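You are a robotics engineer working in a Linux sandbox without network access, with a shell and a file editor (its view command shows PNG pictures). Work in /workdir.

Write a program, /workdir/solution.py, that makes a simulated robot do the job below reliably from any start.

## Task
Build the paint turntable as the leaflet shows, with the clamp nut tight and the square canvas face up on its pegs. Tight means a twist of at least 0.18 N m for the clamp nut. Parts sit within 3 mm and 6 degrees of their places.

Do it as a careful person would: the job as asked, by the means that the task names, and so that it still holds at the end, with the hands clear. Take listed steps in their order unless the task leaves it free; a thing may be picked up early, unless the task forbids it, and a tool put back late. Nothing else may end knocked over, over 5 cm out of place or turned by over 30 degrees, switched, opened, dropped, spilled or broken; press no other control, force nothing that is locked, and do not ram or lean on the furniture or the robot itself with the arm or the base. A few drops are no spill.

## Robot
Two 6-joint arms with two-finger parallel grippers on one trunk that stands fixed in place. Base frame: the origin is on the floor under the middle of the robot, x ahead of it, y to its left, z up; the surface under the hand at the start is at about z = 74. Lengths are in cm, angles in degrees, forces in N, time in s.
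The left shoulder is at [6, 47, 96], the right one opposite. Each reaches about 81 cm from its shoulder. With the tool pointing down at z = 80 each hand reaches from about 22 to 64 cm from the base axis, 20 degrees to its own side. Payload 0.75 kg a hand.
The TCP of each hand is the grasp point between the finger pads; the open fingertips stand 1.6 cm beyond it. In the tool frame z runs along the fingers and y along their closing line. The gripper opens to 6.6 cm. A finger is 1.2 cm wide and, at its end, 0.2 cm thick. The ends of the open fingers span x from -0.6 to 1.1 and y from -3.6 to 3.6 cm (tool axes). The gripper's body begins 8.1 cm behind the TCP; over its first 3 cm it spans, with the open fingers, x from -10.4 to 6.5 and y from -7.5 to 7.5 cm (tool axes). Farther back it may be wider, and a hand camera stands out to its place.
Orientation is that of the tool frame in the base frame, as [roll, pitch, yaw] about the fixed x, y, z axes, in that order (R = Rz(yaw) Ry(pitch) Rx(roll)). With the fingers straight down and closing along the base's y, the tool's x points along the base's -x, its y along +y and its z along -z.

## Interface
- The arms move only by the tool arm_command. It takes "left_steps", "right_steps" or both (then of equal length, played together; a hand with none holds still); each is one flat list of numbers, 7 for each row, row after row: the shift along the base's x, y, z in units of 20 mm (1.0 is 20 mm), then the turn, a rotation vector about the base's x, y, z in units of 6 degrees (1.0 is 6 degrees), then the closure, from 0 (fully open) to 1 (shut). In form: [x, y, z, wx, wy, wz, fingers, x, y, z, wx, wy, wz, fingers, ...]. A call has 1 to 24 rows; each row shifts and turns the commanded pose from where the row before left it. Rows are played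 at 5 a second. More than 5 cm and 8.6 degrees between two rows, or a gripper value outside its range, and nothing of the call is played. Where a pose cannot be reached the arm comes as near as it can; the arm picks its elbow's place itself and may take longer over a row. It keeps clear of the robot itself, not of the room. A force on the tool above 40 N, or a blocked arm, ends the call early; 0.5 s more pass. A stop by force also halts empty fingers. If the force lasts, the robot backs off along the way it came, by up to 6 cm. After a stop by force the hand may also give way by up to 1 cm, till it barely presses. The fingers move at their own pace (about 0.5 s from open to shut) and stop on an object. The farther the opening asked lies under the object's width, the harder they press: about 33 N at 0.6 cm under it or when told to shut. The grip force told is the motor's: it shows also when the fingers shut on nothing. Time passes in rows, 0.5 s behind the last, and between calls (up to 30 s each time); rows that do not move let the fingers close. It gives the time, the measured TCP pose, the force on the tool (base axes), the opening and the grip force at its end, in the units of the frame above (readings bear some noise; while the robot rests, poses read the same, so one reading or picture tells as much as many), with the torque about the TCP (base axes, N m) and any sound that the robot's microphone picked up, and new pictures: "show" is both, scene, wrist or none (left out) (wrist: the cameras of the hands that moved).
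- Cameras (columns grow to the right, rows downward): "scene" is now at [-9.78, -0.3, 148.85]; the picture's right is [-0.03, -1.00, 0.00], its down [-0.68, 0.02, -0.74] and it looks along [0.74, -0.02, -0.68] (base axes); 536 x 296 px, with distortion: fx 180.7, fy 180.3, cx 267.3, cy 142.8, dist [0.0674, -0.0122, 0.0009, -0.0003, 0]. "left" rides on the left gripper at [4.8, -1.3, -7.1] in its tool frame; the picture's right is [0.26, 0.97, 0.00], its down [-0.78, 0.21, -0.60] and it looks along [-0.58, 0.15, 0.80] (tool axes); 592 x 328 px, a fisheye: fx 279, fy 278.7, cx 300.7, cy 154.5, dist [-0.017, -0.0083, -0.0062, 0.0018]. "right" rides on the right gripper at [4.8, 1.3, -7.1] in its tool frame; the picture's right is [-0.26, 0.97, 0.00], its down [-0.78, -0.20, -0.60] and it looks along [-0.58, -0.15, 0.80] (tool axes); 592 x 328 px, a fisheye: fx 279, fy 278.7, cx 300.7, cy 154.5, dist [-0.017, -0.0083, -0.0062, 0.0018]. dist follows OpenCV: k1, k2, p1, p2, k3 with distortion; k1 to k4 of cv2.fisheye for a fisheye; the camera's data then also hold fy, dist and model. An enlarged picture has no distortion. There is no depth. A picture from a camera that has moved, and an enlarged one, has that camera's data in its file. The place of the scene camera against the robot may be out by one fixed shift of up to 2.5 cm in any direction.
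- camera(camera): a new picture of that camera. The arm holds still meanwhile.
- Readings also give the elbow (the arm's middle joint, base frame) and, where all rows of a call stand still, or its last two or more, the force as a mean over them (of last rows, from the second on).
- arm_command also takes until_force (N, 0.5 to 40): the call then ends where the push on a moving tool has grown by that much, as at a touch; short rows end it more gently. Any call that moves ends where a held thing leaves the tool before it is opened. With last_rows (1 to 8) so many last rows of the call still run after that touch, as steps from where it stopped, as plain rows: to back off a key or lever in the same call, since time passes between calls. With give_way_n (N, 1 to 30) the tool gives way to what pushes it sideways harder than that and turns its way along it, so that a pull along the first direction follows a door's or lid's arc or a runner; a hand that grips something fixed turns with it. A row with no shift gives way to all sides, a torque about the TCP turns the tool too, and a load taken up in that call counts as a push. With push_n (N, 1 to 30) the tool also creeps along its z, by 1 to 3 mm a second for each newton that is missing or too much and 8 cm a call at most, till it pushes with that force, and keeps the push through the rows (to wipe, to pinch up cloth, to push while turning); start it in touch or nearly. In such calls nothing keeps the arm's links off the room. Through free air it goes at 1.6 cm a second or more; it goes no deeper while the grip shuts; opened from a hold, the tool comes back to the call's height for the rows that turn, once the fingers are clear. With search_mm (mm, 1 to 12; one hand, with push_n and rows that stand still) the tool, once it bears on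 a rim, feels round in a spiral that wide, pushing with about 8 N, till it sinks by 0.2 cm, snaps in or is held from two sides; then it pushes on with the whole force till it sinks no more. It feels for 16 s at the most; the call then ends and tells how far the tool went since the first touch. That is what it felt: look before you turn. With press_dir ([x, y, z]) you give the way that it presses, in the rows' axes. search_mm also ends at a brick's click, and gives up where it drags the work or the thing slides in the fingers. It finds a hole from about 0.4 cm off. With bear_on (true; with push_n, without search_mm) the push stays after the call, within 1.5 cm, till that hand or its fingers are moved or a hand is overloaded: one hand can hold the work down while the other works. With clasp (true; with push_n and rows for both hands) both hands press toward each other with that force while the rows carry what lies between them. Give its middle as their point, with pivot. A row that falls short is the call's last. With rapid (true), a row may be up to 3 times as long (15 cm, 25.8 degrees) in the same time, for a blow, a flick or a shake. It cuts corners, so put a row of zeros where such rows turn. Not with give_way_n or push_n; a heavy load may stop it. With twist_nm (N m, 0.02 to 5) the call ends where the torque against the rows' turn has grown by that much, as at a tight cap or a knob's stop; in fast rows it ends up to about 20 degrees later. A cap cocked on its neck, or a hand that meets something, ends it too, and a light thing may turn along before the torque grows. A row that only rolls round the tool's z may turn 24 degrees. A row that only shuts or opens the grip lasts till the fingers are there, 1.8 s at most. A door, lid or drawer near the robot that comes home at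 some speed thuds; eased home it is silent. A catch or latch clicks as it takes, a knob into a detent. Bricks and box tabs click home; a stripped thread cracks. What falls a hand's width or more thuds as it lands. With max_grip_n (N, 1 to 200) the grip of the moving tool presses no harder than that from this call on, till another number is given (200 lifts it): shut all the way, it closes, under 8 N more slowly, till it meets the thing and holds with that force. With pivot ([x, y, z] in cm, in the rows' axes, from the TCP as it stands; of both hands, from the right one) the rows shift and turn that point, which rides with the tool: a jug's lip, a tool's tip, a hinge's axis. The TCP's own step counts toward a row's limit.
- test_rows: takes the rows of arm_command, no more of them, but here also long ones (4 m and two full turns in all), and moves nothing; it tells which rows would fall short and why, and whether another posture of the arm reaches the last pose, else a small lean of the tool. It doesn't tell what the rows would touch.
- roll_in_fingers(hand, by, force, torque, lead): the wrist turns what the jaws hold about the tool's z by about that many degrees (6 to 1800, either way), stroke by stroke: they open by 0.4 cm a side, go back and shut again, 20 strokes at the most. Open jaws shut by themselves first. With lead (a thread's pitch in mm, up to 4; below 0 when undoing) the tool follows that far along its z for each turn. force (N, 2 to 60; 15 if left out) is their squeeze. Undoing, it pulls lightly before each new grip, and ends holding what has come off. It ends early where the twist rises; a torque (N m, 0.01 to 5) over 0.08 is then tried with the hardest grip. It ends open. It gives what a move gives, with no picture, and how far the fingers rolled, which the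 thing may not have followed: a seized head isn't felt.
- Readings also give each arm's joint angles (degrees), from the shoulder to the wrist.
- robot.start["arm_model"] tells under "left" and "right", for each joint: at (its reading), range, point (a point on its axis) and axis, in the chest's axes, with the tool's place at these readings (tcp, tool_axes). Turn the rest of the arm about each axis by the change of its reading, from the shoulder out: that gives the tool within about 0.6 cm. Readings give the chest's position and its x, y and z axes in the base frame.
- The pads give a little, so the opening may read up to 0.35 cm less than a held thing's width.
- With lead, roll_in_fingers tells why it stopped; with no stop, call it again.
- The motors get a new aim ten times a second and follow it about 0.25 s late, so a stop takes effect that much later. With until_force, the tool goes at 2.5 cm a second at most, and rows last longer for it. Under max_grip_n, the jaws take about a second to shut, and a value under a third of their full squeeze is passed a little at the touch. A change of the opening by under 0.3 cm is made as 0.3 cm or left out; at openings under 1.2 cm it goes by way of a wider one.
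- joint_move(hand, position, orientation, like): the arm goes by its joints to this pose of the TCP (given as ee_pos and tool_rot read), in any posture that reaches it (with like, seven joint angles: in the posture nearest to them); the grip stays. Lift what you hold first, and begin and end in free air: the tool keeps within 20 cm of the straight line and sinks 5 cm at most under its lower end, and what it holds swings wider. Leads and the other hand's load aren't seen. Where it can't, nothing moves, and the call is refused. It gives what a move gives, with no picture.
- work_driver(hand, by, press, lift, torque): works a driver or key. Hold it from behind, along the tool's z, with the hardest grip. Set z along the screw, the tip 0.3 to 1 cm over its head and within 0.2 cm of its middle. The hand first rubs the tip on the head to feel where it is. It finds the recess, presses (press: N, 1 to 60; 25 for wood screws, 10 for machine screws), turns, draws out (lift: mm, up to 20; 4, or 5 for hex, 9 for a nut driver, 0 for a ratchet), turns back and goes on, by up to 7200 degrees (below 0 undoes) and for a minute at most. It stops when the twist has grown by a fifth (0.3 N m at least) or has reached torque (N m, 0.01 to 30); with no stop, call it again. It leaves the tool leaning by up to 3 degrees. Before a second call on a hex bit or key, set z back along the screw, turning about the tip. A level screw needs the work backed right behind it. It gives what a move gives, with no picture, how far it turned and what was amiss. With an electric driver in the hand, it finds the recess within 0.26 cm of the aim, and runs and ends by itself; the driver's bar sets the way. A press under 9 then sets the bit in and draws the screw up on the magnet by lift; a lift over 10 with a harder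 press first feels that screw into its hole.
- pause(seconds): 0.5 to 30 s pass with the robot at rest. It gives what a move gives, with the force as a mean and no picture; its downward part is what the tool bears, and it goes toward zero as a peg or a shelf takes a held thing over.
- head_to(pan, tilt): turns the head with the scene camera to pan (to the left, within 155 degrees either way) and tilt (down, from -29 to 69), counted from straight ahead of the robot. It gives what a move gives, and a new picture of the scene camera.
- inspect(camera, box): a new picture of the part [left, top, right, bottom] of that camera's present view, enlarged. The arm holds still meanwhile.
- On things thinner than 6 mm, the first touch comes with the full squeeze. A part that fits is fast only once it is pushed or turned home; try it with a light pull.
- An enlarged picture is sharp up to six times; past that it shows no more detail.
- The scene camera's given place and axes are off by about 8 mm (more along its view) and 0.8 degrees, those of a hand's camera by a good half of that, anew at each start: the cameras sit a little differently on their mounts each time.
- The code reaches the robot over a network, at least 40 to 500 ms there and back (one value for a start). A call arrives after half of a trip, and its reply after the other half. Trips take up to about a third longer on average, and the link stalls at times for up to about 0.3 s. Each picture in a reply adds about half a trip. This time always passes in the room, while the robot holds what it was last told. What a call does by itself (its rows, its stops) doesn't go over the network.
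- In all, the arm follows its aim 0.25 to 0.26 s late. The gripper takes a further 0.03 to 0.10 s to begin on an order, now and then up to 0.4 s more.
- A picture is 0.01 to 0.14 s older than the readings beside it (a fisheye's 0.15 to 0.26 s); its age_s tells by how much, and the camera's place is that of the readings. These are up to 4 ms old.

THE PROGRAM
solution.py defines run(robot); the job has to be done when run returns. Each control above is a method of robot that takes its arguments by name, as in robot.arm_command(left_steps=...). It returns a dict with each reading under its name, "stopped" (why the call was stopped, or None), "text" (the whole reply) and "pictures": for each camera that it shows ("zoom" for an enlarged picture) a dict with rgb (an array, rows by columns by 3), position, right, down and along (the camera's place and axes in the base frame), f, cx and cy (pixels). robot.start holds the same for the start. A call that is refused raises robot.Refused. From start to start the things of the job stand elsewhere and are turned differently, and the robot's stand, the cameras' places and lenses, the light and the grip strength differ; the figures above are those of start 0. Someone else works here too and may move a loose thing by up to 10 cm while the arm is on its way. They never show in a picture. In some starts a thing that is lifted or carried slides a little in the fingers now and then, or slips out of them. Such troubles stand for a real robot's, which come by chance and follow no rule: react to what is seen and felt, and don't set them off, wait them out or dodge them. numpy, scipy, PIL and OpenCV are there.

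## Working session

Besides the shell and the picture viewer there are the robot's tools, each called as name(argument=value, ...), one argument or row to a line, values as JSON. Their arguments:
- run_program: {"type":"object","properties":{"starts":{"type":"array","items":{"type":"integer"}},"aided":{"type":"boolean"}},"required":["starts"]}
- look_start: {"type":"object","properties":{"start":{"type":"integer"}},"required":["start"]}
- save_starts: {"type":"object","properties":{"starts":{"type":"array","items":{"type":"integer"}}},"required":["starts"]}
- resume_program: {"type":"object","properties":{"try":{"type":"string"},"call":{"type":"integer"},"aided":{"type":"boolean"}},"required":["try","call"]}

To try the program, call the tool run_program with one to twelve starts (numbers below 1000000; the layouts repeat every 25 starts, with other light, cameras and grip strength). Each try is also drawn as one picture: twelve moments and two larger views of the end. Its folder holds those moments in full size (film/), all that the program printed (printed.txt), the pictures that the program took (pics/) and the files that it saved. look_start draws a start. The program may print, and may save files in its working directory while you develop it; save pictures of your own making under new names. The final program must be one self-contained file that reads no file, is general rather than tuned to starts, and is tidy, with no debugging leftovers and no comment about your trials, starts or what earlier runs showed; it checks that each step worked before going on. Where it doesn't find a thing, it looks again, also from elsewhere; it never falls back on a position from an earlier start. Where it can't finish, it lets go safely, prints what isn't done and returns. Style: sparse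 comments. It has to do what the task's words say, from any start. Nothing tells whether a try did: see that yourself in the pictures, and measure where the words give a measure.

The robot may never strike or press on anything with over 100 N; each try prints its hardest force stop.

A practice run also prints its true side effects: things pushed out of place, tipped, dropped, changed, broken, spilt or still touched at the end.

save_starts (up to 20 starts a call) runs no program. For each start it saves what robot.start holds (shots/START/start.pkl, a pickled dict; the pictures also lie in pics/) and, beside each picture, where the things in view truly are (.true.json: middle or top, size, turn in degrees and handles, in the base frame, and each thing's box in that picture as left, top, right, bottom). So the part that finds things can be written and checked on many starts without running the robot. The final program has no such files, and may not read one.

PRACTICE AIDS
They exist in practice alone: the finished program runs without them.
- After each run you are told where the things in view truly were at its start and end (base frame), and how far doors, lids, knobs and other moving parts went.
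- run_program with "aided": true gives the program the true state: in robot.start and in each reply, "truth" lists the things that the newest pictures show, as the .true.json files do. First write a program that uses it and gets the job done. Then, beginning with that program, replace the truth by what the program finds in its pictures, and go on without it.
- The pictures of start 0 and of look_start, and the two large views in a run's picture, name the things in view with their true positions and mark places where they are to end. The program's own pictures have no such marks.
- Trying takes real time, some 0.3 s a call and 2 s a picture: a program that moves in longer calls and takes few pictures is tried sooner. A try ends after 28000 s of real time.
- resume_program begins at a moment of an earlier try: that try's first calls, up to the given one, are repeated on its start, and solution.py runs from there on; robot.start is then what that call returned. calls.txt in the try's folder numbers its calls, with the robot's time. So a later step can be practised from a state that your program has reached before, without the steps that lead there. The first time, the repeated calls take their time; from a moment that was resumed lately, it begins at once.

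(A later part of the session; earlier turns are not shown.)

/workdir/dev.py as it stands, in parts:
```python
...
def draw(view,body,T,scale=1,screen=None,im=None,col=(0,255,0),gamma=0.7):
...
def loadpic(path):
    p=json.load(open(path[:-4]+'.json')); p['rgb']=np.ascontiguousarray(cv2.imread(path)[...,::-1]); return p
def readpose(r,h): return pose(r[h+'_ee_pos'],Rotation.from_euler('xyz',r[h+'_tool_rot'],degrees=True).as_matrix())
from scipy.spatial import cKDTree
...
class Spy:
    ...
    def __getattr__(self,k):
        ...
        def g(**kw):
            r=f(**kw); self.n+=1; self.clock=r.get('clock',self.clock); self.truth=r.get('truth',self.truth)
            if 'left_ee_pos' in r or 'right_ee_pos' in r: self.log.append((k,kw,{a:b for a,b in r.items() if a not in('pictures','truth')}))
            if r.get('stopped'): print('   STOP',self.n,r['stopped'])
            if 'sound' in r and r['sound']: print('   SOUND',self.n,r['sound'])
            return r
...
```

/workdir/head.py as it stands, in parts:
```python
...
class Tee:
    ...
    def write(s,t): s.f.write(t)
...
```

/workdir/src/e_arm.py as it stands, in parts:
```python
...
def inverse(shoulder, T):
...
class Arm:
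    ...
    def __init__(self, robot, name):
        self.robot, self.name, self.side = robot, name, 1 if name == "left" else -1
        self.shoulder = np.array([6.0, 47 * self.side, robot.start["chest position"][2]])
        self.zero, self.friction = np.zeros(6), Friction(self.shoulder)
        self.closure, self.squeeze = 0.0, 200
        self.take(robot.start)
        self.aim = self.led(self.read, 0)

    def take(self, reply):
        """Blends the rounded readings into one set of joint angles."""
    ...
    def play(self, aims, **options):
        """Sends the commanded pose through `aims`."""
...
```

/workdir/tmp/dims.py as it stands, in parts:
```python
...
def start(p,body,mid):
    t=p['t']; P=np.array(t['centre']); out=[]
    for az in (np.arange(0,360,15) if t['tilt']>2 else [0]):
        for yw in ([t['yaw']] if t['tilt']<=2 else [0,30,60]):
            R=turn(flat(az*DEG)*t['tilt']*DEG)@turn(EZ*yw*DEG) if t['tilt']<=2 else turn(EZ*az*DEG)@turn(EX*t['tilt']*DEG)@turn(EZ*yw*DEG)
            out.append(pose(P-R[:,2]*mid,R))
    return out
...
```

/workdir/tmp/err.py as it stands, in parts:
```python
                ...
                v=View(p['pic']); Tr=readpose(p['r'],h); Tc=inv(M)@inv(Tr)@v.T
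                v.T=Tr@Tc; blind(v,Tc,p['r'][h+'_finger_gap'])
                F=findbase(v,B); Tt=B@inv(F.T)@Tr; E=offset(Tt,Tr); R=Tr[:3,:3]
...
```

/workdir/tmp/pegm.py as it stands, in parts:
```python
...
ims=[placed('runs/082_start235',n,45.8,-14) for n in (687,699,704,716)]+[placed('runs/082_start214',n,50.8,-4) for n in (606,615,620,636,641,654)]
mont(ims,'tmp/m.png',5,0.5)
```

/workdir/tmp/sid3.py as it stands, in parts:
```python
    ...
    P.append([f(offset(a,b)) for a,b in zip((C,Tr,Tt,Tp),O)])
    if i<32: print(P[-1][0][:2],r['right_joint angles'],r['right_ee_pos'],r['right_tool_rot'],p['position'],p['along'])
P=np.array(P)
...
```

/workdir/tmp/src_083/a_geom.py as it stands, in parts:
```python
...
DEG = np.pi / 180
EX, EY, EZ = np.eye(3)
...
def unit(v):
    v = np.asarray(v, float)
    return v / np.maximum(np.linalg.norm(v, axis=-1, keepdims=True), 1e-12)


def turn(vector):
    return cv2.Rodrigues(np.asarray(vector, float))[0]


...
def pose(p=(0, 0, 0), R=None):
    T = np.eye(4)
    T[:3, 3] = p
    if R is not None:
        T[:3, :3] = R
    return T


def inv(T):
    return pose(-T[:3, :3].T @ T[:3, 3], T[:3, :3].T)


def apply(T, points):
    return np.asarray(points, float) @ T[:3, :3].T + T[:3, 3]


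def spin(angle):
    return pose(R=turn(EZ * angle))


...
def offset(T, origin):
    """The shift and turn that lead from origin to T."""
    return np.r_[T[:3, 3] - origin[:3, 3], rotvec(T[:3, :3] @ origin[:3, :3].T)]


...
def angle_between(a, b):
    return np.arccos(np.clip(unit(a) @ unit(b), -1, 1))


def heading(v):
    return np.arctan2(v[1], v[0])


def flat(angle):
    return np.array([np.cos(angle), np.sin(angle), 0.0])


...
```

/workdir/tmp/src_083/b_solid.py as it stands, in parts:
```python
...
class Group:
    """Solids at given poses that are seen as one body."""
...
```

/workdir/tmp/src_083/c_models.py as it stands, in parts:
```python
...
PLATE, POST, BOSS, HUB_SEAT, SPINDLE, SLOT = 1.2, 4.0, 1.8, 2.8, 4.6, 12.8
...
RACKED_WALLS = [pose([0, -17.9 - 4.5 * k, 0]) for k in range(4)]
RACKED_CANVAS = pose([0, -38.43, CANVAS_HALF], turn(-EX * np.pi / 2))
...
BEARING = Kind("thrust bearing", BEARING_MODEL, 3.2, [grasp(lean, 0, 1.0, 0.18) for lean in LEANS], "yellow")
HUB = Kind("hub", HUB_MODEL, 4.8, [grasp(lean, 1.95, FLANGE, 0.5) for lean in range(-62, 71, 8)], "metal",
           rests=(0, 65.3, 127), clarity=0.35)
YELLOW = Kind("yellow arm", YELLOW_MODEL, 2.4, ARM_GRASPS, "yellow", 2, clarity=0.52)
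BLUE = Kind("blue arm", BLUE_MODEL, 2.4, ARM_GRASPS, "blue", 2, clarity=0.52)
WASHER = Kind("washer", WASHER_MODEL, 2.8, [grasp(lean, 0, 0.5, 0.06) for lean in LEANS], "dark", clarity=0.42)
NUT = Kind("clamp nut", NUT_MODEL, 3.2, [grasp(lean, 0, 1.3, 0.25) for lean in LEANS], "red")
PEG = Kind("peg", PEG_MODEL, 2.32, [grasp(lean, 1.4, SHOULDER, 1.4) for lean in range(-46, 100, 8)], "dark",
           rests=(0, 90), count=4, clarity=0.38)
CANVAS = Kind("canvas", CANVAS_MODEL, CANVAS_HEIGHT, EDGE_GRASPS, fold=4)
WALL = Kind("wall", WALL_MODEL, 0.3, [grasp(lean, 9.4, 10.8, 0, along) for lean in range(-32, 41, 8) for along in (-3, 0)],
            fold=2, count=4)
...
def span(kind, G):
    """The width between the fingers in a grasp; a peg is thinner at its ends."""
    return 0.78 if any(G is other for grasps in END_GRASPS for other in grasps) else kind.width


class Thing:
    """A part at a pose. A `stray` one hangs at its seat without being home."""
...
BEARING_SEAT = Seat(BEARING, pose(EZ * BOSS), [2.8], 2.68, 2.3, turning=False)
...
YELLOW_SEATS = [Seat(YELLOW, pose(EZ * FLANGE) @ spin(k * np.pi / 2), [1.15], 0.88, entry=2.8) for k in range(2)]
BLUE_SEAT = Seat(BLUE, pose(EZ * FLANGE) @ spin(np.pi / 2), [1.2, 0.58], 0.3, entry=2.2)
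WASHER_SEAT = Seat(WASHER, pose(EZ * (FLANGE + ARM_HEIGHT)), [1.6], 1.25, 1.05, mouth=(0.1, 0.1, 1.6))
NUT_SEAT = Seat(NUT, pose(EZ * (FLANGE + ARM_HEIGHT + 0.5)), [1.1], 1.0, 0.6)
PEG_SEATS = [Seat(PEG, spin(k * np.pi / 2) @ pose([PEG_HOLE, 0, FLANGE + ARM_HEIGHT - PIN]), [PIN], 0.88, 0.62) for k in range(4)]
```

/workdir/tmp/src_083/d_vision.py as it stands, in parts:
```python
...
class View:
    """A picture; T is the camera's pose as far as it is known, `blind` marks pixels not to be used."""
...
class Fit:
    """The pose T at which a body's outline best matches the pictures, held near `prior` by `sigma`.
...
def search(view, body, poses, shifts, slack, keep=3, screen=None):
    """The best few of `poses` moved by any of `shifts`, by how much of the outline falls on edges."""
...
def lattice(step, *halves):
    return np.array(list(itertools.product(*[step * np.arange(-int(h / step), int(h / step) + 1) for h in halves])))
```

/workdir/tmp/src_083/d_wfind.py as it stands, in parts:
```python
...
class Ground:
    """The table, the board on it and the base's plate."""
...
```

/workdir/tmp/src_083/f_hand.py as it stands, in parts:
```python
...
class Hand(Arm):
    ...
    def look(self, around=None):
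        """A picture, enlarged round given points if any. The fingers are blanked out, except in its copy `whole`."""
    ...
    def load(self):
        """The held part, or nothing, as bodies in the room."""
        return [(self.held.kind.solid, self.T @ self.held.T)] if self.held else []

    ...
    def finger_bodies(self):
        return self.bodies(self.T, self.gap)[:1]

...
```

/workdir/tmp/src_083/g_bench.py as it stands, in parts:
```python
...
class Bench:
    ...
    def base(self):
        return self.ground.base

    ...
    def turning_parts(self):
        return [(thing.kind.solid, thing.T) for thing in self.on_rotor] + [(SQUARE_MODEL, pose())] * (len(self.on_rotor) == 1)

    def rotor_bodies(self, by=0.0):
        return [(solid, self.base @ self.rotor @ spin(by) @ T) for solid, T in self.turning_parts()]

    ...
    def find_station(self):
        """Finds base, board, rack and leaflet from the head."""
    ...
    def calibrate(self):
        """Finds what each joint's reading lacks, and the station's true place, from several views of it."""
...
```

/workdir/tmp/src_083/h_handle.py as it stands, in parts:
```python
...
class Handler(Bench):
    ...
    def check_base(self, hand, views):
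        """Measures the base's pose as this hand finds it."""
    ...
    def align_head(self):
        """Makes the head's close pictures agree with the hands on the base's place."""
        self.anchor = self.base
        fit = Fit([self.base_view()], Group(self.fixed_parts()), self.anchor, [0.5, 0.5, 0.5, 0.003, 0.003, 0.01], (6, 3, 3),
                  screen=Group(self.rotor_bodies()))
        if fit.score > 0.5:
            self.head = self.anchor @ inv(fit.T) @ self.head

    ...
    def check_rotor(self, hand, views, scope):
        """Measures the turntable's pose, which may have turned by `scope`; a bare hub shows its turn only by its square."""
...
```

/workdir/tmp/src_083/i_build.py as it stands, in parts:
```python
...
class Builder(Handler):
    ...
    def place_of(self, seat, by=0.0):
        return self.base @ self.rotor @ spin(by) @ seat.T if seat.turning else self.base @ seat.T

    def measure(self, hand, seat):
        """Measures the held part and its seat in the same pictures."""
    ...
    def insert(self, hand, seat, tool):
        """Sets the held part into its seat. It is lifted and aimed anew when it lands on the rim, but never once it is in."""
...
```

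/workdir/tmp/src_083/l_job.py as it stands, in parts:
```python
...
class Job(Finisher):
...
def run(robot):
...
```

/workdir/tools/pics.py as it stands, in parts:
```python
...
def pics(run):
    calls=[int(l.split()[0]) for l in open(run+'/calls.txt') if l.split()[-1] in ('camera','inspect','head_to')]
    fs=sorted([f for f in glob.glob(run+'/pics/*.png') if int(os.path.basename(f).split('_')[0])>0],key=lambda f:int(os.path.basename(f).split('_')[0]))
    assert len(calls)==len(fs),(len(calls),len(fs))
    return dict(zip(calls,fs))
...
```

```bash
cd /workdir && cat > tmp/rp.py <<'EOF'
from dev import *
from tools.pics import pics as _pics
import io,contextlib
class Replay:
    def __init__(s,run):
        s.run=run; s.p=_pics(run); s.start=pickle.load(open('shots/%s/start.pkl'%run.split('start')[1],'rb')); s.queue=sorted(s.p); s.n=0; s.gap={'left':6.59,'right':6.59}
        s.lens={}
        for h in ('left','right'):
            s.lens[h]=inv(readpose(s.start,h))@View(s.start['pictures'][h]).T
        s.sh={h:np.array([6.0,47*k,s.start['chest position'][2]]) for h,k in (('left',1),('right',-1))}
        s.told={h:readpose(s.start,h) for h in s.lens}
        s.cam={}
        last='scene'
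        for n in sorted(s.p):
            j=json.load(open(s.p[n][:-4]+'.json')); pos=np.array(j['position'])
            name=s.p[n].split('_')[-1][:-4]
            if name=='zoom': name='scene' if pos[2]>135 else None
            s.cam[n]=name
    def toldat(s,n,h):
        j=json.load(open(s.p[n][:-4]+'.json')); j['rgb']=np.zeros((8,8,3),np.uint8); T=View(j).T
        if s.cam[n] is None:
            # a zoom looks elsewhere: take the turn from the nearest wide picture at the same place, else from the box
            for m in sorted(s.p,key=lambda m:abs(m-n))[:5]:
                if s.cam[m]==h and np.linalg.norm(np.array(json.load(open(s.p[m][:-4]+'.json'))['position'])-T[:3,3])<0.03: return s.toldat(m,h)
            return None
        return T@inv(s.lens[h])
    def reply(s):
        r={'stopped':None}
        for h,side in (('left',1),('right',-1)):
            T=s.told[h]; q=inverse(s.sh[h],T)/DEG*np.where([1,0,0,1,0,1],-side,1)
            r.update({h+'_ee_pos':T[:3,3],h+'_tool_rot':Rotation.from_matrix(T[:3,:3]).as_euler('xyz',degrees=True),h+'_joint angles':np.insert(q,2,0),h+'_finger_gap':s.gap[h]})
        return r
    def arm_command(s,left_steps=None,right_steps=None,**k):
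        h='left' if left_steps else 'right'; st=left_steps or right_steps; s.gap[h]=(1-st[-1])*6.6
        if s.queue and s.cam[s.queue[0]]==h: s.told[h]=s.toldat(s.queue[0],h)
        return s.reply()
    def pause(s,seconds): return s.reply()
    def pop(s,key):
        s.n=s.queue.pop(0); return {'pictures':{key:loadpic(s.p[s.n])}}
    def camera(s,camera): return s.pop(camera)
    def inspect(s,camera,box): return s.pop('zoom')
    def head_to(s,pan,tilt): return s.pop('scene')
EOF
python - <<'EOF'
import json
for f in ('013_zoom','023_left'):
    print(open('/workdir/runs/083_start270/pics/%s.json'%f).read())
import sys; sys.path.insert(0,'/workdir')
from tools.pics import pics
p=pics('/workdir/runs/083_start277')
for n in (673,674,949,950): print(open(p[n][:-4]+'.json').read())
EOF
```

```text
{"position": [42.05, 24.38, 107.13], "right": [-0.2511, 0.968, 0.005], "down": [0.777, 0.1985, 0.5974], "along": [0.5772, 0.1539, -0.8019], "f": 360.7, "cx": 307.9, "cy": 272.0, "age_s": 0.207}
{"position": [33.41, 14.11, 106.5], "right": [0.5544, 0.832, -0.0214], "down": [0.6326, -0.4045, 0.6605], "along": [0.5408, -0.3797, -0.7506], "f": 279.0, "cx": 300.7, "cy": 154.5, "fy": 278.7, "dist": [-0.017, -0.0083, -0.0062, 0.0018], "model": "fisheye", "age_s": 0.213}
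{"position": [42.81, 3.17, 87.41], "right": [0.341, 0.9299, -0.1378], "down": [0.3667, 0.0035, 0.9303], "along": [0.8656, -0.3678, -0.3398], "f": 279.0, "cx": 300.7, "cy": 154.5, "fy": 278.7, "dist": [-0.017, -0.0083, -0.0062, 0.0018], "model": "fisheye", "age_s": 0.219}
{"position": [42.81, 3.17, 87.41], "right": [0.341, 0.9299, -0.1378], "down": [0.3667, 0.0035, 0.9303], "along": [0.8656, -0.3678, -0.3398], "f": 611.9, "cx": 271.2, "cy": 350.0, "age_s": 0.214}
{"position": [49.42, 10.61, 83.79], "right": [0.9134, 0.3496, -0.2086], "down": [0.1634, 0.1546, 0.9743], "along": [0.3729, -0.9241, 0.084], "f": 279.0, "cx": 300.7, "cy": 154.5, "fy": 278.7, "dist": [-0.017, -0.0083, -0.0062, 0.0018], "model": "fisheye", "age_s": 0.204}
{"position": [49.42, 10.61, 83.8], "right": [0.9134, 0.3496, -0.2088], "down": [0.1637, 0.1546, 0.9743], "along": [0.3729, -0.9241, 0.0839], "f": 573.5, "cx": 238.0, "cy": 337.7, "age_s": 0.214}
```

```bash
cd /workdir && python - <<'EOF'
s=open('tmp/rp.py').read()
a=s.index("    def toldat"); b=s.index("    def reply")
s=s[:a]+'''        s.pos={n:np.array(json.load(open(s.p[n][:-4]+'.json'))['position']) for n in s.p}
        wides=[m for m in s.p if s.cam[m] in ('left','right')]
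        for n in s.p:
            if s.cam[n] is None:
                s.cam[n]=('left' if s.pos[n][1]>-5 else 'right') if n<45 else s.cam[min(wides,key=lambda m:np.linalg.norm(s.pos[m]-s.pos[n])+0.8*abs(m-n))]
    def toldat(s,n,h):
        j=json.load(open(s.p[n][:-4]+'.json')); j['rgb']=np.zeros((8,8,3),np.uint8)
        return View(j).T@inv(s.lens[h])
'''+s[b:]+'''
def replay(run):
    r=Replay(run); job=Job(r); f='tmp/cal_%s.pkl'%os.path.basename(run)
    if not os.path.exists(f):
        job.travel=lambda hand,T,without=None: hand.play([hand.aim]); job.park=lambda *h: None
        job.find_station(); job.calibrate(); job.align_head(); del job.travel, job.park
        pickle.dump(([(h.zero,h.mount) for h in job.hands],job.base,job.head,job.leaflet,job.wide.T),open(f,'wb'))
    hs,base,job.head,job.leaflet,_=pickle.load(open(f,'rb'))
    for h,(z,m) in zip(job.hands,hs): h.zero,h.mount=z,m
    job.ground=Ground(base); job.anchor=base; job.wide=View(loadpic(r.p[5]))
    job.things=[Thing(WALL,base@T) for T in RACKED_WALLS]+[Thing(CANVAS,base@RACKED_CANVAS)]
    return job
def at(job,ns,gap):
    r=job.robot; h=r.cam[ns[0]]; r.told[h]=r.toldat(ns[0],h); r.gap[h]=gap; r.queue=list(ns); hand=getattr(job,h); hand.take(r.reply()); return hand
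'''
open('tmp/rp.py','w').write(s)
EOF
cat > tmp/r1.py <<'EOF'
exec(open('tmp/rp.py').read())
t=time.time()
j=replay('runs/'+sys.argv[1]); print(sys.argv[1],j.base[:3,3],j.left.zero/DEG,j.right.zero/DEG,offset(j.left.mount,np.eye(4))*[1,1,1,57,57,57],time.time()-t)
EOF
(python - 083_start277 < tmp/r1.py; python - 083_start270 < tmp/r1.py) 2>&1 | tail -8 & python - 083_start242 < tmp/r1.py 2>&1 | tail -8; wait
```

```text
083_start242 [46.06 -8.74 74.9 ] [ 0.43 -0.62  0.87  0.13 -0.16  4.06] [-0.98  0.04 -0.37  2.03  0.54 -2.4 ] [-0.34 -0.09  0.23 -0.03  0.12  0.2 ] 22.373982906341553
083_start277 [56.55 -3.63 74.9 ] [ 0.16  0.05 -0.17  1.15  0.07 -0.01] [ 0.1  -0.03 -0.21 -0.27 -1.75  4.63] [-0.51 -0.08  1.05  0.25 -0.13 -0.08] 21.57281732559204
083_start270 [51.07 -4.22 74.9 ] [-1.17 -0.31  0.28  1.91 -2.1   0.72] [-1.64  0.13 -0.78  2.29  2.78  0.5 ] [-0.51  0.03  0.32  0.28  0.09  0.06] 17.76766037940979
```

```bash
cd /workdir && cat >> tmp/rp.py <<'EOF'
def built(job,pegs=()):
    job.on_base=[Thing(BEARING,BEARING_SEAT.T)]
    job.on_rotor=[Thing(HUB,pose()),Thing(YELLOW,YELLOW_SEATS[0].T),Thing(BLUE,BLUE_SEAT.T),Thing(WASHER,WASHER_SEAT.T),Thing(NUT,NUT_SEAT.T)]+[Thing(PEG,PEG_SEATS[k].T) for k in pegs]
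def peg_begin(job,ns):
    """finds rotor, seat and the held peg from scratch"""
    built(job); hand=at(job,ns,2.25); wide,near=hand.look(),hand.look(np.zeros((1,3)))
    job.check_base(hand,[wide]); 
    job.rotor=pose(EZ*HUB_SEAT)@spin(heading(hand.T[:3,3]-job.base[:3,3])-heading(job.base[:3,0]))
    job.check_rotor(hand,[wide],45*DEG)
    seat=min(PEG_SEATS,key=lambda s:np.linalg.norm(job.place_of(s)[:3,3]-hand.T[:3,3]))
    G=min((G for G in PEG.grasps),key=lambda G:angle_between((hand.T@inv(G))[:3,2],EZ))
    hand.span=span(PEG,G); hand.held=Thing(PEG,inv(G)); 
    return hand,seat
def peg_report(job,hand,seat,n):
    T=hand.T@hand.held.T; P=job.place_of(seat); way=flat(heading(P[:3,3]-(hand.T@hand.lens.T)[:3,3])); side=np.cross(EZ,way)
    d=T[:3,3]-P[:3,3]; tl=offset(job.rotor,pose(EZ*HUB_SEAT)@spin(heading(job.rotor[:3,0])))
    print(n,'along %.2f aside %.2f h %.2f'%(d@way,d@side,d[2]),'pegtilt %.1f %.1f'%(T[:3,2]@way/DEG,T[:3,2]@side/DEG),'sc %.2f'%hand.held.score,'held',hand.held.T[:3,3],'seat z %.2f'%(inv(job.base)@P)[2,3],'tilt',tl[3:5]/DEG,'rot %.1f'%(heading(job.rotor[:3,0])/DEG),'lean %.0f'%(angle_between(hand.T[:3,2],-EZ)/DEG),'base',job.base[:3,3]-job.anchor[:3,3])
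def peg_series(job,ws,ims=None):
    hand,seat=peg_begin(job,[ws[0],ws[0]+1])
    for w in ws:
        at(job,[w,w+1],2.25)
        try: job.measure(hand,seat)
        except Trouble as e: print(w,e); continue
        peg_report(job,hand,seat,w+1)
        if ims is not None:
            v=job.last_view; im=draw(v.whole,PEG.solid,hand.T@hand.held.T,1,Group(hand.finger_bodies()+job.rotor_bodies())); im=draw(v,Group(job.turning_parts()),job.base@job.rotor,1,Group(hand.load()),im,(255,255,0)); cv2.putText(im,str(w+1),(4,28),0,1,(0,255,255),2); ims.append(im)
    hand.held=None
EOF
cat > tmp/r2.py <<'EOF'
exec(open('tmp/rp.py').read())
j=replay('runs/083_start277'); ims=[]
for ws in ([658,662,673],[707,716,736,744],[872,880,894,904,909,928,949],[1007,1014,1032]): peg_series(j,ws,ims); print()
ims=[ims[k] for k in (1,2,10,13,15,16)]
cv2.imwrite('tmp/m.png',np.vstack([np.hstack([cv2.resize(i,(520,520)) for i in ims[k:k+3]]) for k in (0,3)]))
EOF
time python - < tmp/r2.py
```

```text
659 along -0.25 aside -0.12 h 3.01 pegtilt -0.5 -0.5 sc 0.67 held [ 1.34 -0.    2.9 ] seat z 5.47 tilt [ 0.36 -0.42] rot 147.2 lean 33 base [0.24 0.08 0.06]
663 along 0.01 aside -0.04 h 1.68 pegtilt -1.3 0.0 sc 0.67 held [ 1.35 -0.01  2.9 ] seat z 5.44 tilt [ 0.01 -0.48] rot 146.9 lean 35 base [0.15 0.   0.07]
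674 along -0.25 aside 0.16 h 0.83 pegtilt 1.0 -1.6 sc 0.68 held [1.39 0.02 2.8 ] seat z 5.41 tilt [-0.52 -0.98] rot 146.7 lean 35 base [0.14 0.02 0.07]

708 along -0.32 aside -0.08 h 2.92 pegtilt 0.1 -0.6 sc 0.66 held [1.47 0.02 2.81] seat z 5.47 tilt [-0.21 -0.34] rot 161.9 lean 34 base [ 0.03 -0.13  0.02]
717 along -0.10 aside 0.08 h 1.44 pegtilt -1.5 -0.5 sc 0.67 held [1.48 0.01 2.81] seat z 5.44 tilt [-0.27 -0.41] rot 161.7 lean 36 base [-0.02 -0.14  0.05]
737 along -0.10 aside -0.14 h 1.63 pegtilt -0.9 -0.4 sc 0.67 held [1.49 0.02 2.84] seat z 5.47 tilt [-0.19 -0.28] rot 161.7 lean 35 base [ 0.01 -0.14  0.04]
745 along -0.03 aside -0.04 h 0.72 pegtilt -4.3 0.7 sc 0.68 held [1.38 0.01 2.88] seat z 5.44 tilt [ 0.13 -0.72] rot 161.3 lean 35 base [ 0.04 -0.15  0.06]

873 along -0.09 aside 0.25 h 3.04 pegtilt -0.1 -0.3 sc 0.69 held [2.08 0.02 2.15] seat z 5.46 tilt [-0.38 -0.13] rot 116.6 lean 58 base [-0.18 -0.4   0.06]
881 along -0.05 aside -0.04 h 1.49 pegtilt -1.3 -0.5 sc 0.66 held [2.09 0.02 2.13] seat z 5.43 tilt [-0.38 -0.11] rot 116.1 lean 59 base [-0.19 -0.42  0.12]
895 along -0.08 aside 0.05 h 1.57 pegtilt -0.9 -0.1 sc 0.66 held [2.09 0.01 2.13] seat z 5.39 tilt [-0.56  0.13] rot 116.1 lean 59 base [-0.3  -0.61  0.11]
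905 along -0.13 aside -0.31 h 0.92 pegtilt -2.6 -0.1 sc 0.67 held [2.06 0.03 2.16] seat z 5.40 tilt [-0.5  -0.62] rot 117.2 lean 60 base [-0.15 -0.37  0.1 ]
910 along -0.29 aside 0.15 h 1.53 pegtilt -2.6 -1.0 sc 0.68 held [2.04 0.01 2.15] seat z 5.42 tilt [-0.44 -0.14] rot 119.5 lean 59 base [-0.22 -0.53  0.12]
929 along 0.07 aside -0.05 h 2.02 pegtilt -0.4 -0.6 sc 0.68 held [2.05 0.02 2.16] seat z 5.43 tilt [-0.62 -0.12] rot 119.3 lean 57 base [-0.22 -0.48  0.06]
950 along -0.67 aside -0.04 h 0.89 pegtilt -3.1 -1.0 sc 0.66 held [1.99 0.03 2.18] seat z 5.37 tilt [-0.34 -0.35] rot 120.6 lean 59 base [-0.15 -0.63  0.1 ]

1008 along -0.26 aside 0.08 h 2.78 pegtilt 0.2 -0.9 sc 0.68 held [2.07 0.01 2.13] seat z 5.43 tilt [-0.37 -0.22] rot 119.6 lean 58 base [-0.12 -0.3   0.11]
1015 along -0.15 aside -0.03 h 1.42 pegtilt -1.2 -0.4 sc 0.65 held [2.06 0.02 2.12] seat z 5.47 tilt [-0.26 -0.1 ] rot 119.2 lean 59 base [-0.21 -0.4   0.1 ]
1033 along -0.39 aside -0.11 h 0.83 pegtilt -3.8 0.9 sc 0.69 held [1.88 0.04 2.19] seat z 5.41 tilt [-0.29 -0.16] rot 120.3 lean 59 base [-0.22 -0.23  0.1 ]

real	0m20.722s
user	0m20.198s
sys	0m0.676s
```

View /workdir/tmp/m.png

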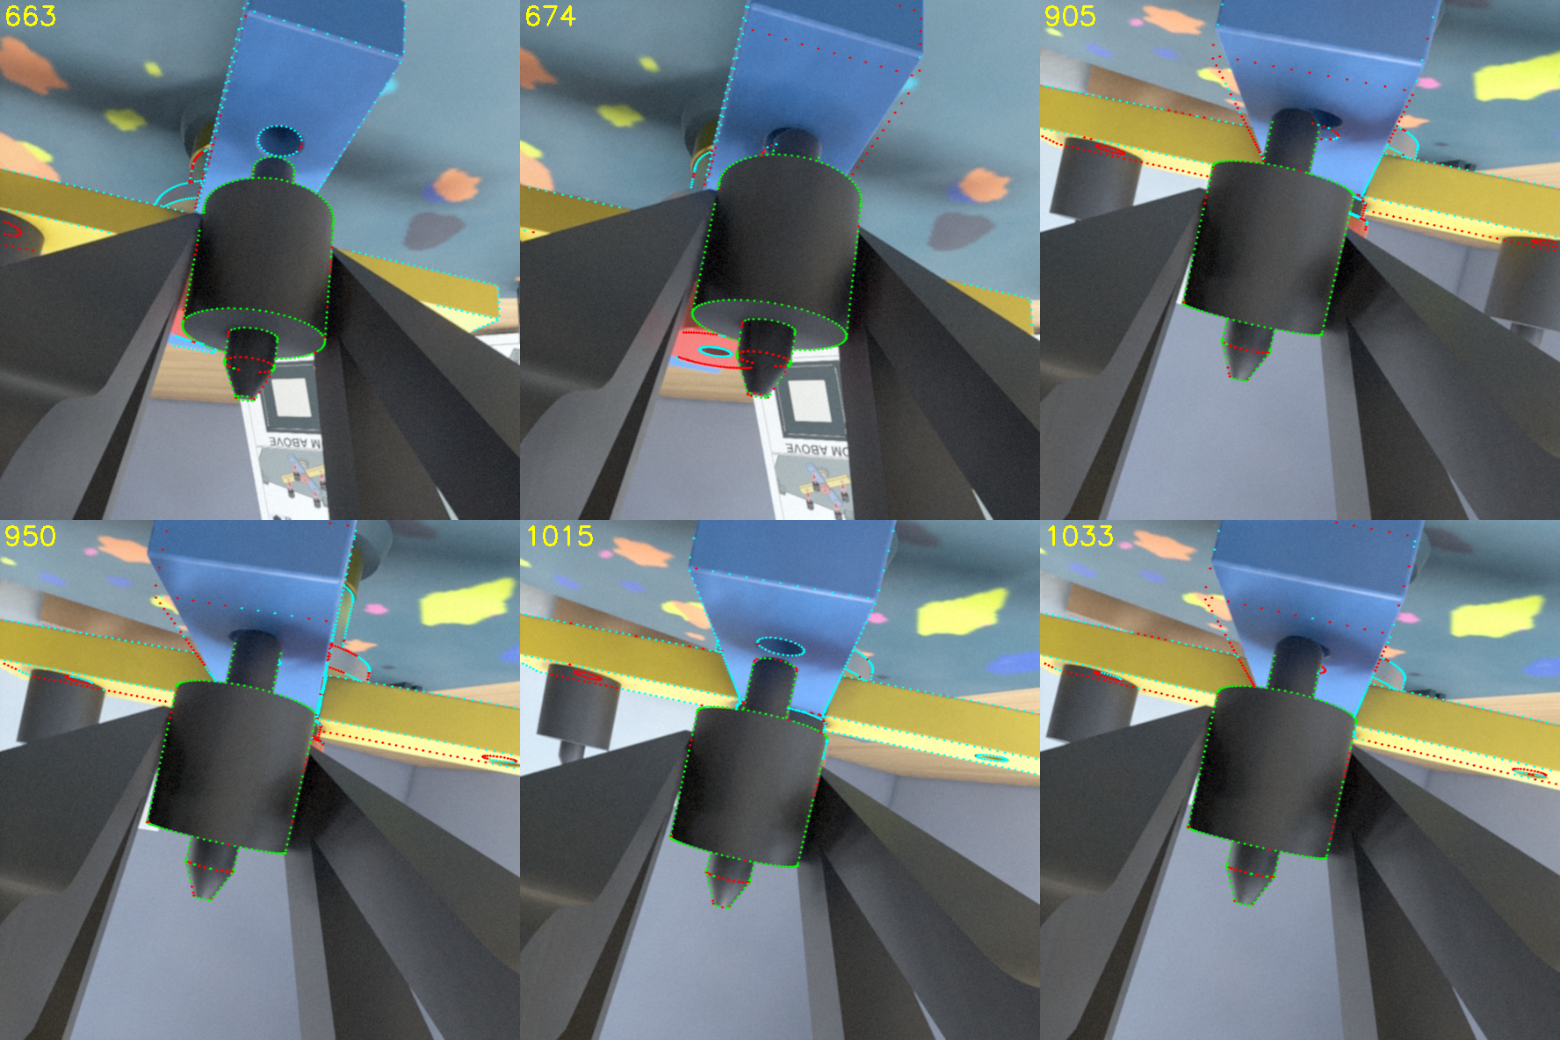

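```bash
cd /workdir; sed -n 60,140p dev.py
```

```text
    """counts calls; keeps the latest truth"""
    def __init__(self,robot,n=0): self._r=robot; self.n=n; self.start=robot.start; self.Refused=robot.Refused; self.clock=robot.start.get('clock',0); self.truth=robot.start.get('truth',[]); self.log=[]
    def __getattr__(self,k):
        f=getattr(self._r,k)
        def g(**kw):
            r=f(**kw); self.n+=1; self.clock=r.get('clock',self.clock); self.truth=r.get('truth',self.truth)
            if 'left_ee_pos' in r or 'right_ee_pos' in r: self.log.append((k,kw,{a:b for a,b in r.items() if a not in('pictures','truth')}))
            if r.get('stopped'): print('   STOP',self.n,r['stopped'])
            if 'sound' in r and r['sound']: print('   SOUND',self.n,r['sound'])
            return r
        return g
def _named(): return {k:v for k,v in _ns.items() if k.isupper() and isinstance(v,(Kind,Solid,Group,Seat))}
class _P(pickle.Pickler):
    def persistent_id(s,o):
        if isinstance(o,Spy): return 'ROBOT'
        if isinstance(o,(Kind,Solid,Group,Seat)): return next((k for k,v in _named().items() if v is o),None)
class _U(pickle.Unpickler):
    def persistent_load(s,k): return s.spy if k=='ROBOT' else _ns[k]
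def save(b,tag):
    b.last_view=b.last_wide=None
    _P(open(f'state_{tag}.pkl','wb')).dump((b.robot.n,b))
    print('## checkpoint',tag,'call',b.robot.n,'clock',b.robot.clock)
def restore(robot,path,cls=None):
    u=_U(open(path,'rb')); u.spy=Spy(robot); u.spy.n,b=u.load()
    if b.robot is None:
        b.robot=u.spy
        for h in b.hands: h.robot=u.spy
        b.things=[Thing(WALL, b.base @ T) for T in RACKED_WALLS] + [Thing(CANVAS, b.base @ RACKED_CANVAS)]
    if not hasattr(b,'anchor'): b.anchor=b.ground.board
    for v in [b.wide]+[h.lens for h in b.hands]: v.screen=None
    if cls:
        fresh=cls(u.spy) if 'left' in robot.start.get('pictures',{}) and 0 else None
        b.__class__=cls
    return b
def show(x): return np.round(np.asarray(x)*[1,1,1,57.3,57.3,57.3],2)
def watch(cls,name,fmt):
    f=getattr(cls,name)
    def g(self,*a,**k):
        t=time.time(); r=f(self,*a,**k); print('  ',name,fmt(self,a,r),'%.1fs'%(time.time()-t)); return r
    setattr(cls,name,g)

def truth_of(b,name):
    return [(t['centre'],t['yaw'],t['tilt']) for t in b.robot.truth if name in t['name']]
def keep(view,tag,*bodies,scale=1):
    im=draw(view,None,None,scale)
    for s,T in bodies: draw(getattr(view,'whole',view),s,T,scale,im=im)
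    cv2.imwrite(f'dbg_{tag}.jpg',im)
def keep(view,tag,*bodies,scale=1):
    w=copy.copy(getattr(view,'whole',view)); w.maps={}; w.whole=None; w.screen=getattr(w,'screen',None)
    im=draw(view,None,None,scale)
    for s,T in bodies: draw(w,s,T,scale,im=im)
    cv2.imwrite(f'dbg_{tag}.jpg',im); w.tone=None; w.body=None; w.screen=None
    pickle.dump((w.__dict__,[T for s,T in bodies]),open(f'view_{tag}.pkl','wb'))
def loadview(path):
    d,Ts=pickle.load(open(path,'rb')); v=View.__new__(View); v.__dict__.update(d)
    v.tone=cv2.GaussianBlur(np.float32(255)*(v.rgb.astype(np.float32)/255)**np.float32(0.7),(0,0),0.8); v.whole=v; v.screen=None
    return v,Ts
class _Fake:
    start={}; Refused=Exception
def offline(path,cls=None):
    b=restore(_Fake(),path,cls); b.most_strain=1.0; return b
```

```bash
cd /workdir && ls runs/078_start67 runs/077_start*/ | head -30; cat runner.py | head -50
```

```text
runs/077_start25/:
calls.txt
film.png
log.txt
printed.txt
solution.py

runs/077_start26/:
calls.txt
film.png
log.txt
printed.txt
solution.py

runs/077_start34/:
calls.txt
film.png
log.txt
printed.txt
solution.py

runs/077_start39/:
calls.txt
film.png
log.txt
printed.txt
solution.py

runs/077_start55/:
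calls.txt
Joints creep toward the command (tau~25 s) and the READINGS FOLLOW it (no hidden backlash; true-read const to 0.2mm). Picture is 0.22 s old: wait 0.5 s extra after a move. Fisheye centre -0.5 px.
import sys; sys.path.insert(0,'/workdir')
from head import *
def run(robot): full(robot)
```

```bash
cd /workdir && cat > tmp/r3.py <<'EOF'
exec(open('tmp/rp.py').read())
j=replay('runs/083_start277'); ims=[]
for ws in ([662,673],[736,744],[894,904,928,949],[1014,1032]):
    hand,seat=peg_begin(j,[ws[0],ws[0]+1])
    for w in ws:
        at(j,[w,w+1],2.25); j.measure(hand,seat); wide,near=j.last_wide,j.last_view
        body=Group(j.turning_parts()); T=j.base@pose(EZ*HUB_SEAT)@spin(heading(j.rotor[:3,0])); screen=Group(hand.load())
        out=unit(seat.T[:3,3]*[1,1,0]); ax=np.cross(EZ,out)
        fits=[]
        for a in (-2,0,1,2,3):
            S=T@pose(R=turn(ax*a*DEG))
            for S2 in [S]+search(wide,body,[S@spin(b*DEG) for b in (-3,0,3)],lattice(0.1,0.11,0.11,0.11),2,1,screen):
                fits.append((a,Fit([wide,near],body,S2,play(S,S,[0.1,0.1,0.1,0.015,0.015,0.5]),(9,4),S,screen)))
        a,f=max(fits,key=lambda f:f[1].score)
        D=inv(T)@f.T; o=offset(D,pose())
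        P=f.T@seat.T; d=apply(inv(P),(hand.T@hand.held.T)[:3,3])
        print(w+1,a,'sc %.2f (%.2f)'%(f.score,max(g.score for b,g in fits if b==0)),'rock %.1f roll %.1f yaw %.1f'%(o[3:]@ax/DEG,o[3:]@out/DEG,o[5]/DEG),'hub out %.2f side %.2f z %.2f'%(o[:3]@out,o[:3]@ax,o[2]),'pin out %.2f side %.2f h %.2f'%tuple(d))
        if w in (673,904,949,1032,744,928):
            im=draw(near.whole,PEG.solid,hand.T@hand.held.T,1,Group(hand.finger_bodies())); im=draw(near,body,f.T,1,screen,im,(255,255,0)); cv2.putText(im,str(w+1),(4,28),0,1,(0,255,255),2); ims.append(im)
    hand.held=None
cv2.imwrite('tmp/m.png',np.vstack([np.hstack([cv2.resize(i,(480,480)) for i in ims[k:k+3]]) for k in (0,3)]))
EOF
time python - < tmp/r3.py; grep -n "def play" -A8 src/a_geom.py
```

```text
663 2 sc 0.66 (0.66) rock 0.5 roll -0.3 yaw -0.0 hub out 0.00 side 0.13 z 0.03 pin out -0.03 side 0.03 h 1.68
674 3 sc 0.72 (0.68) rock 3.7 roll -0.1 yaw -0.2 hub out -0.08 side 0.09 z 0.13 pin out 0.18 side -0.11 h 1.10
737 0 sc 0.76 (0.76) rock 0.4 roll 0.1 yaw 0.0 hub out -0.03 side -0.08 z 0.06 pin out 0.13 side 0.09 h 1.63
745 1 sc 0.77 (0.74) rock 1.3 roll -0.4 yaw 0.1 hub out -0.04 side -0.05 z 0.07 pin out 0.01 side 0.01 h 0.78
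895 1 sc 0.65 (0.65) rock 0.2 roll -0.0 yaw 0.0 hub out -0.14 side -0.05 z 0.01 pin out -0.04 side -0.06 h 1.55
905 3 sc 0.65 (0.52) rock 2.9 roll -0.3 yaw -0.2 hub out 0.02 side -0.10 z 0.12 pin out -0.02 side 0.30 h 1.09
929 0 sc 0.71 (0.71) rock 0.6 roll 0.2 yaw 0.0 hub out 0.12 side -0.23 z 0.05 pin out -0.08 side 0.05 h 2.01
950 2 sc 0.67 (0.55) rock 3.3 roll -0.2 yaw -0.0 hub out 0.24 side -0.22 z 0.13 pin out 0.21 side -0.07 h 1.07
1015 2 sc 0.70 (0.70) rock 0.4 roll 0.0 yaw 0.0 hub out 0.13 side -0.10 z 0.04 pin out 0.15 side 0.01 h 1.41
1033 3 sc 0.72 (0.52) rock 3.6 roll 0.1 yaw -0.3 hub out -0.10 side -0.09 z 0.12 pin out 0.20 side 0.08 h 1.10
73:def play(pivot, T, sigma):
74-    """The covariance of T when it may shift along and turn about the axes of the pose `pivot` by sigma."""
75-    R = pivot[:3, :3]
76-    A = np.block([[R, np.cross(R.T, T[:3, 3] - pivot[:3, 3]).T], [0 * R, R]])
77-    return A @ np.diag(np.square(sigma)) @ A.T
78-
79-
80-def swing(a, b):
81-    """The shortest turn that lays direction a on direction b."""
real	0m22.842s
user	0m22.497s
sys	0m0.476s
```

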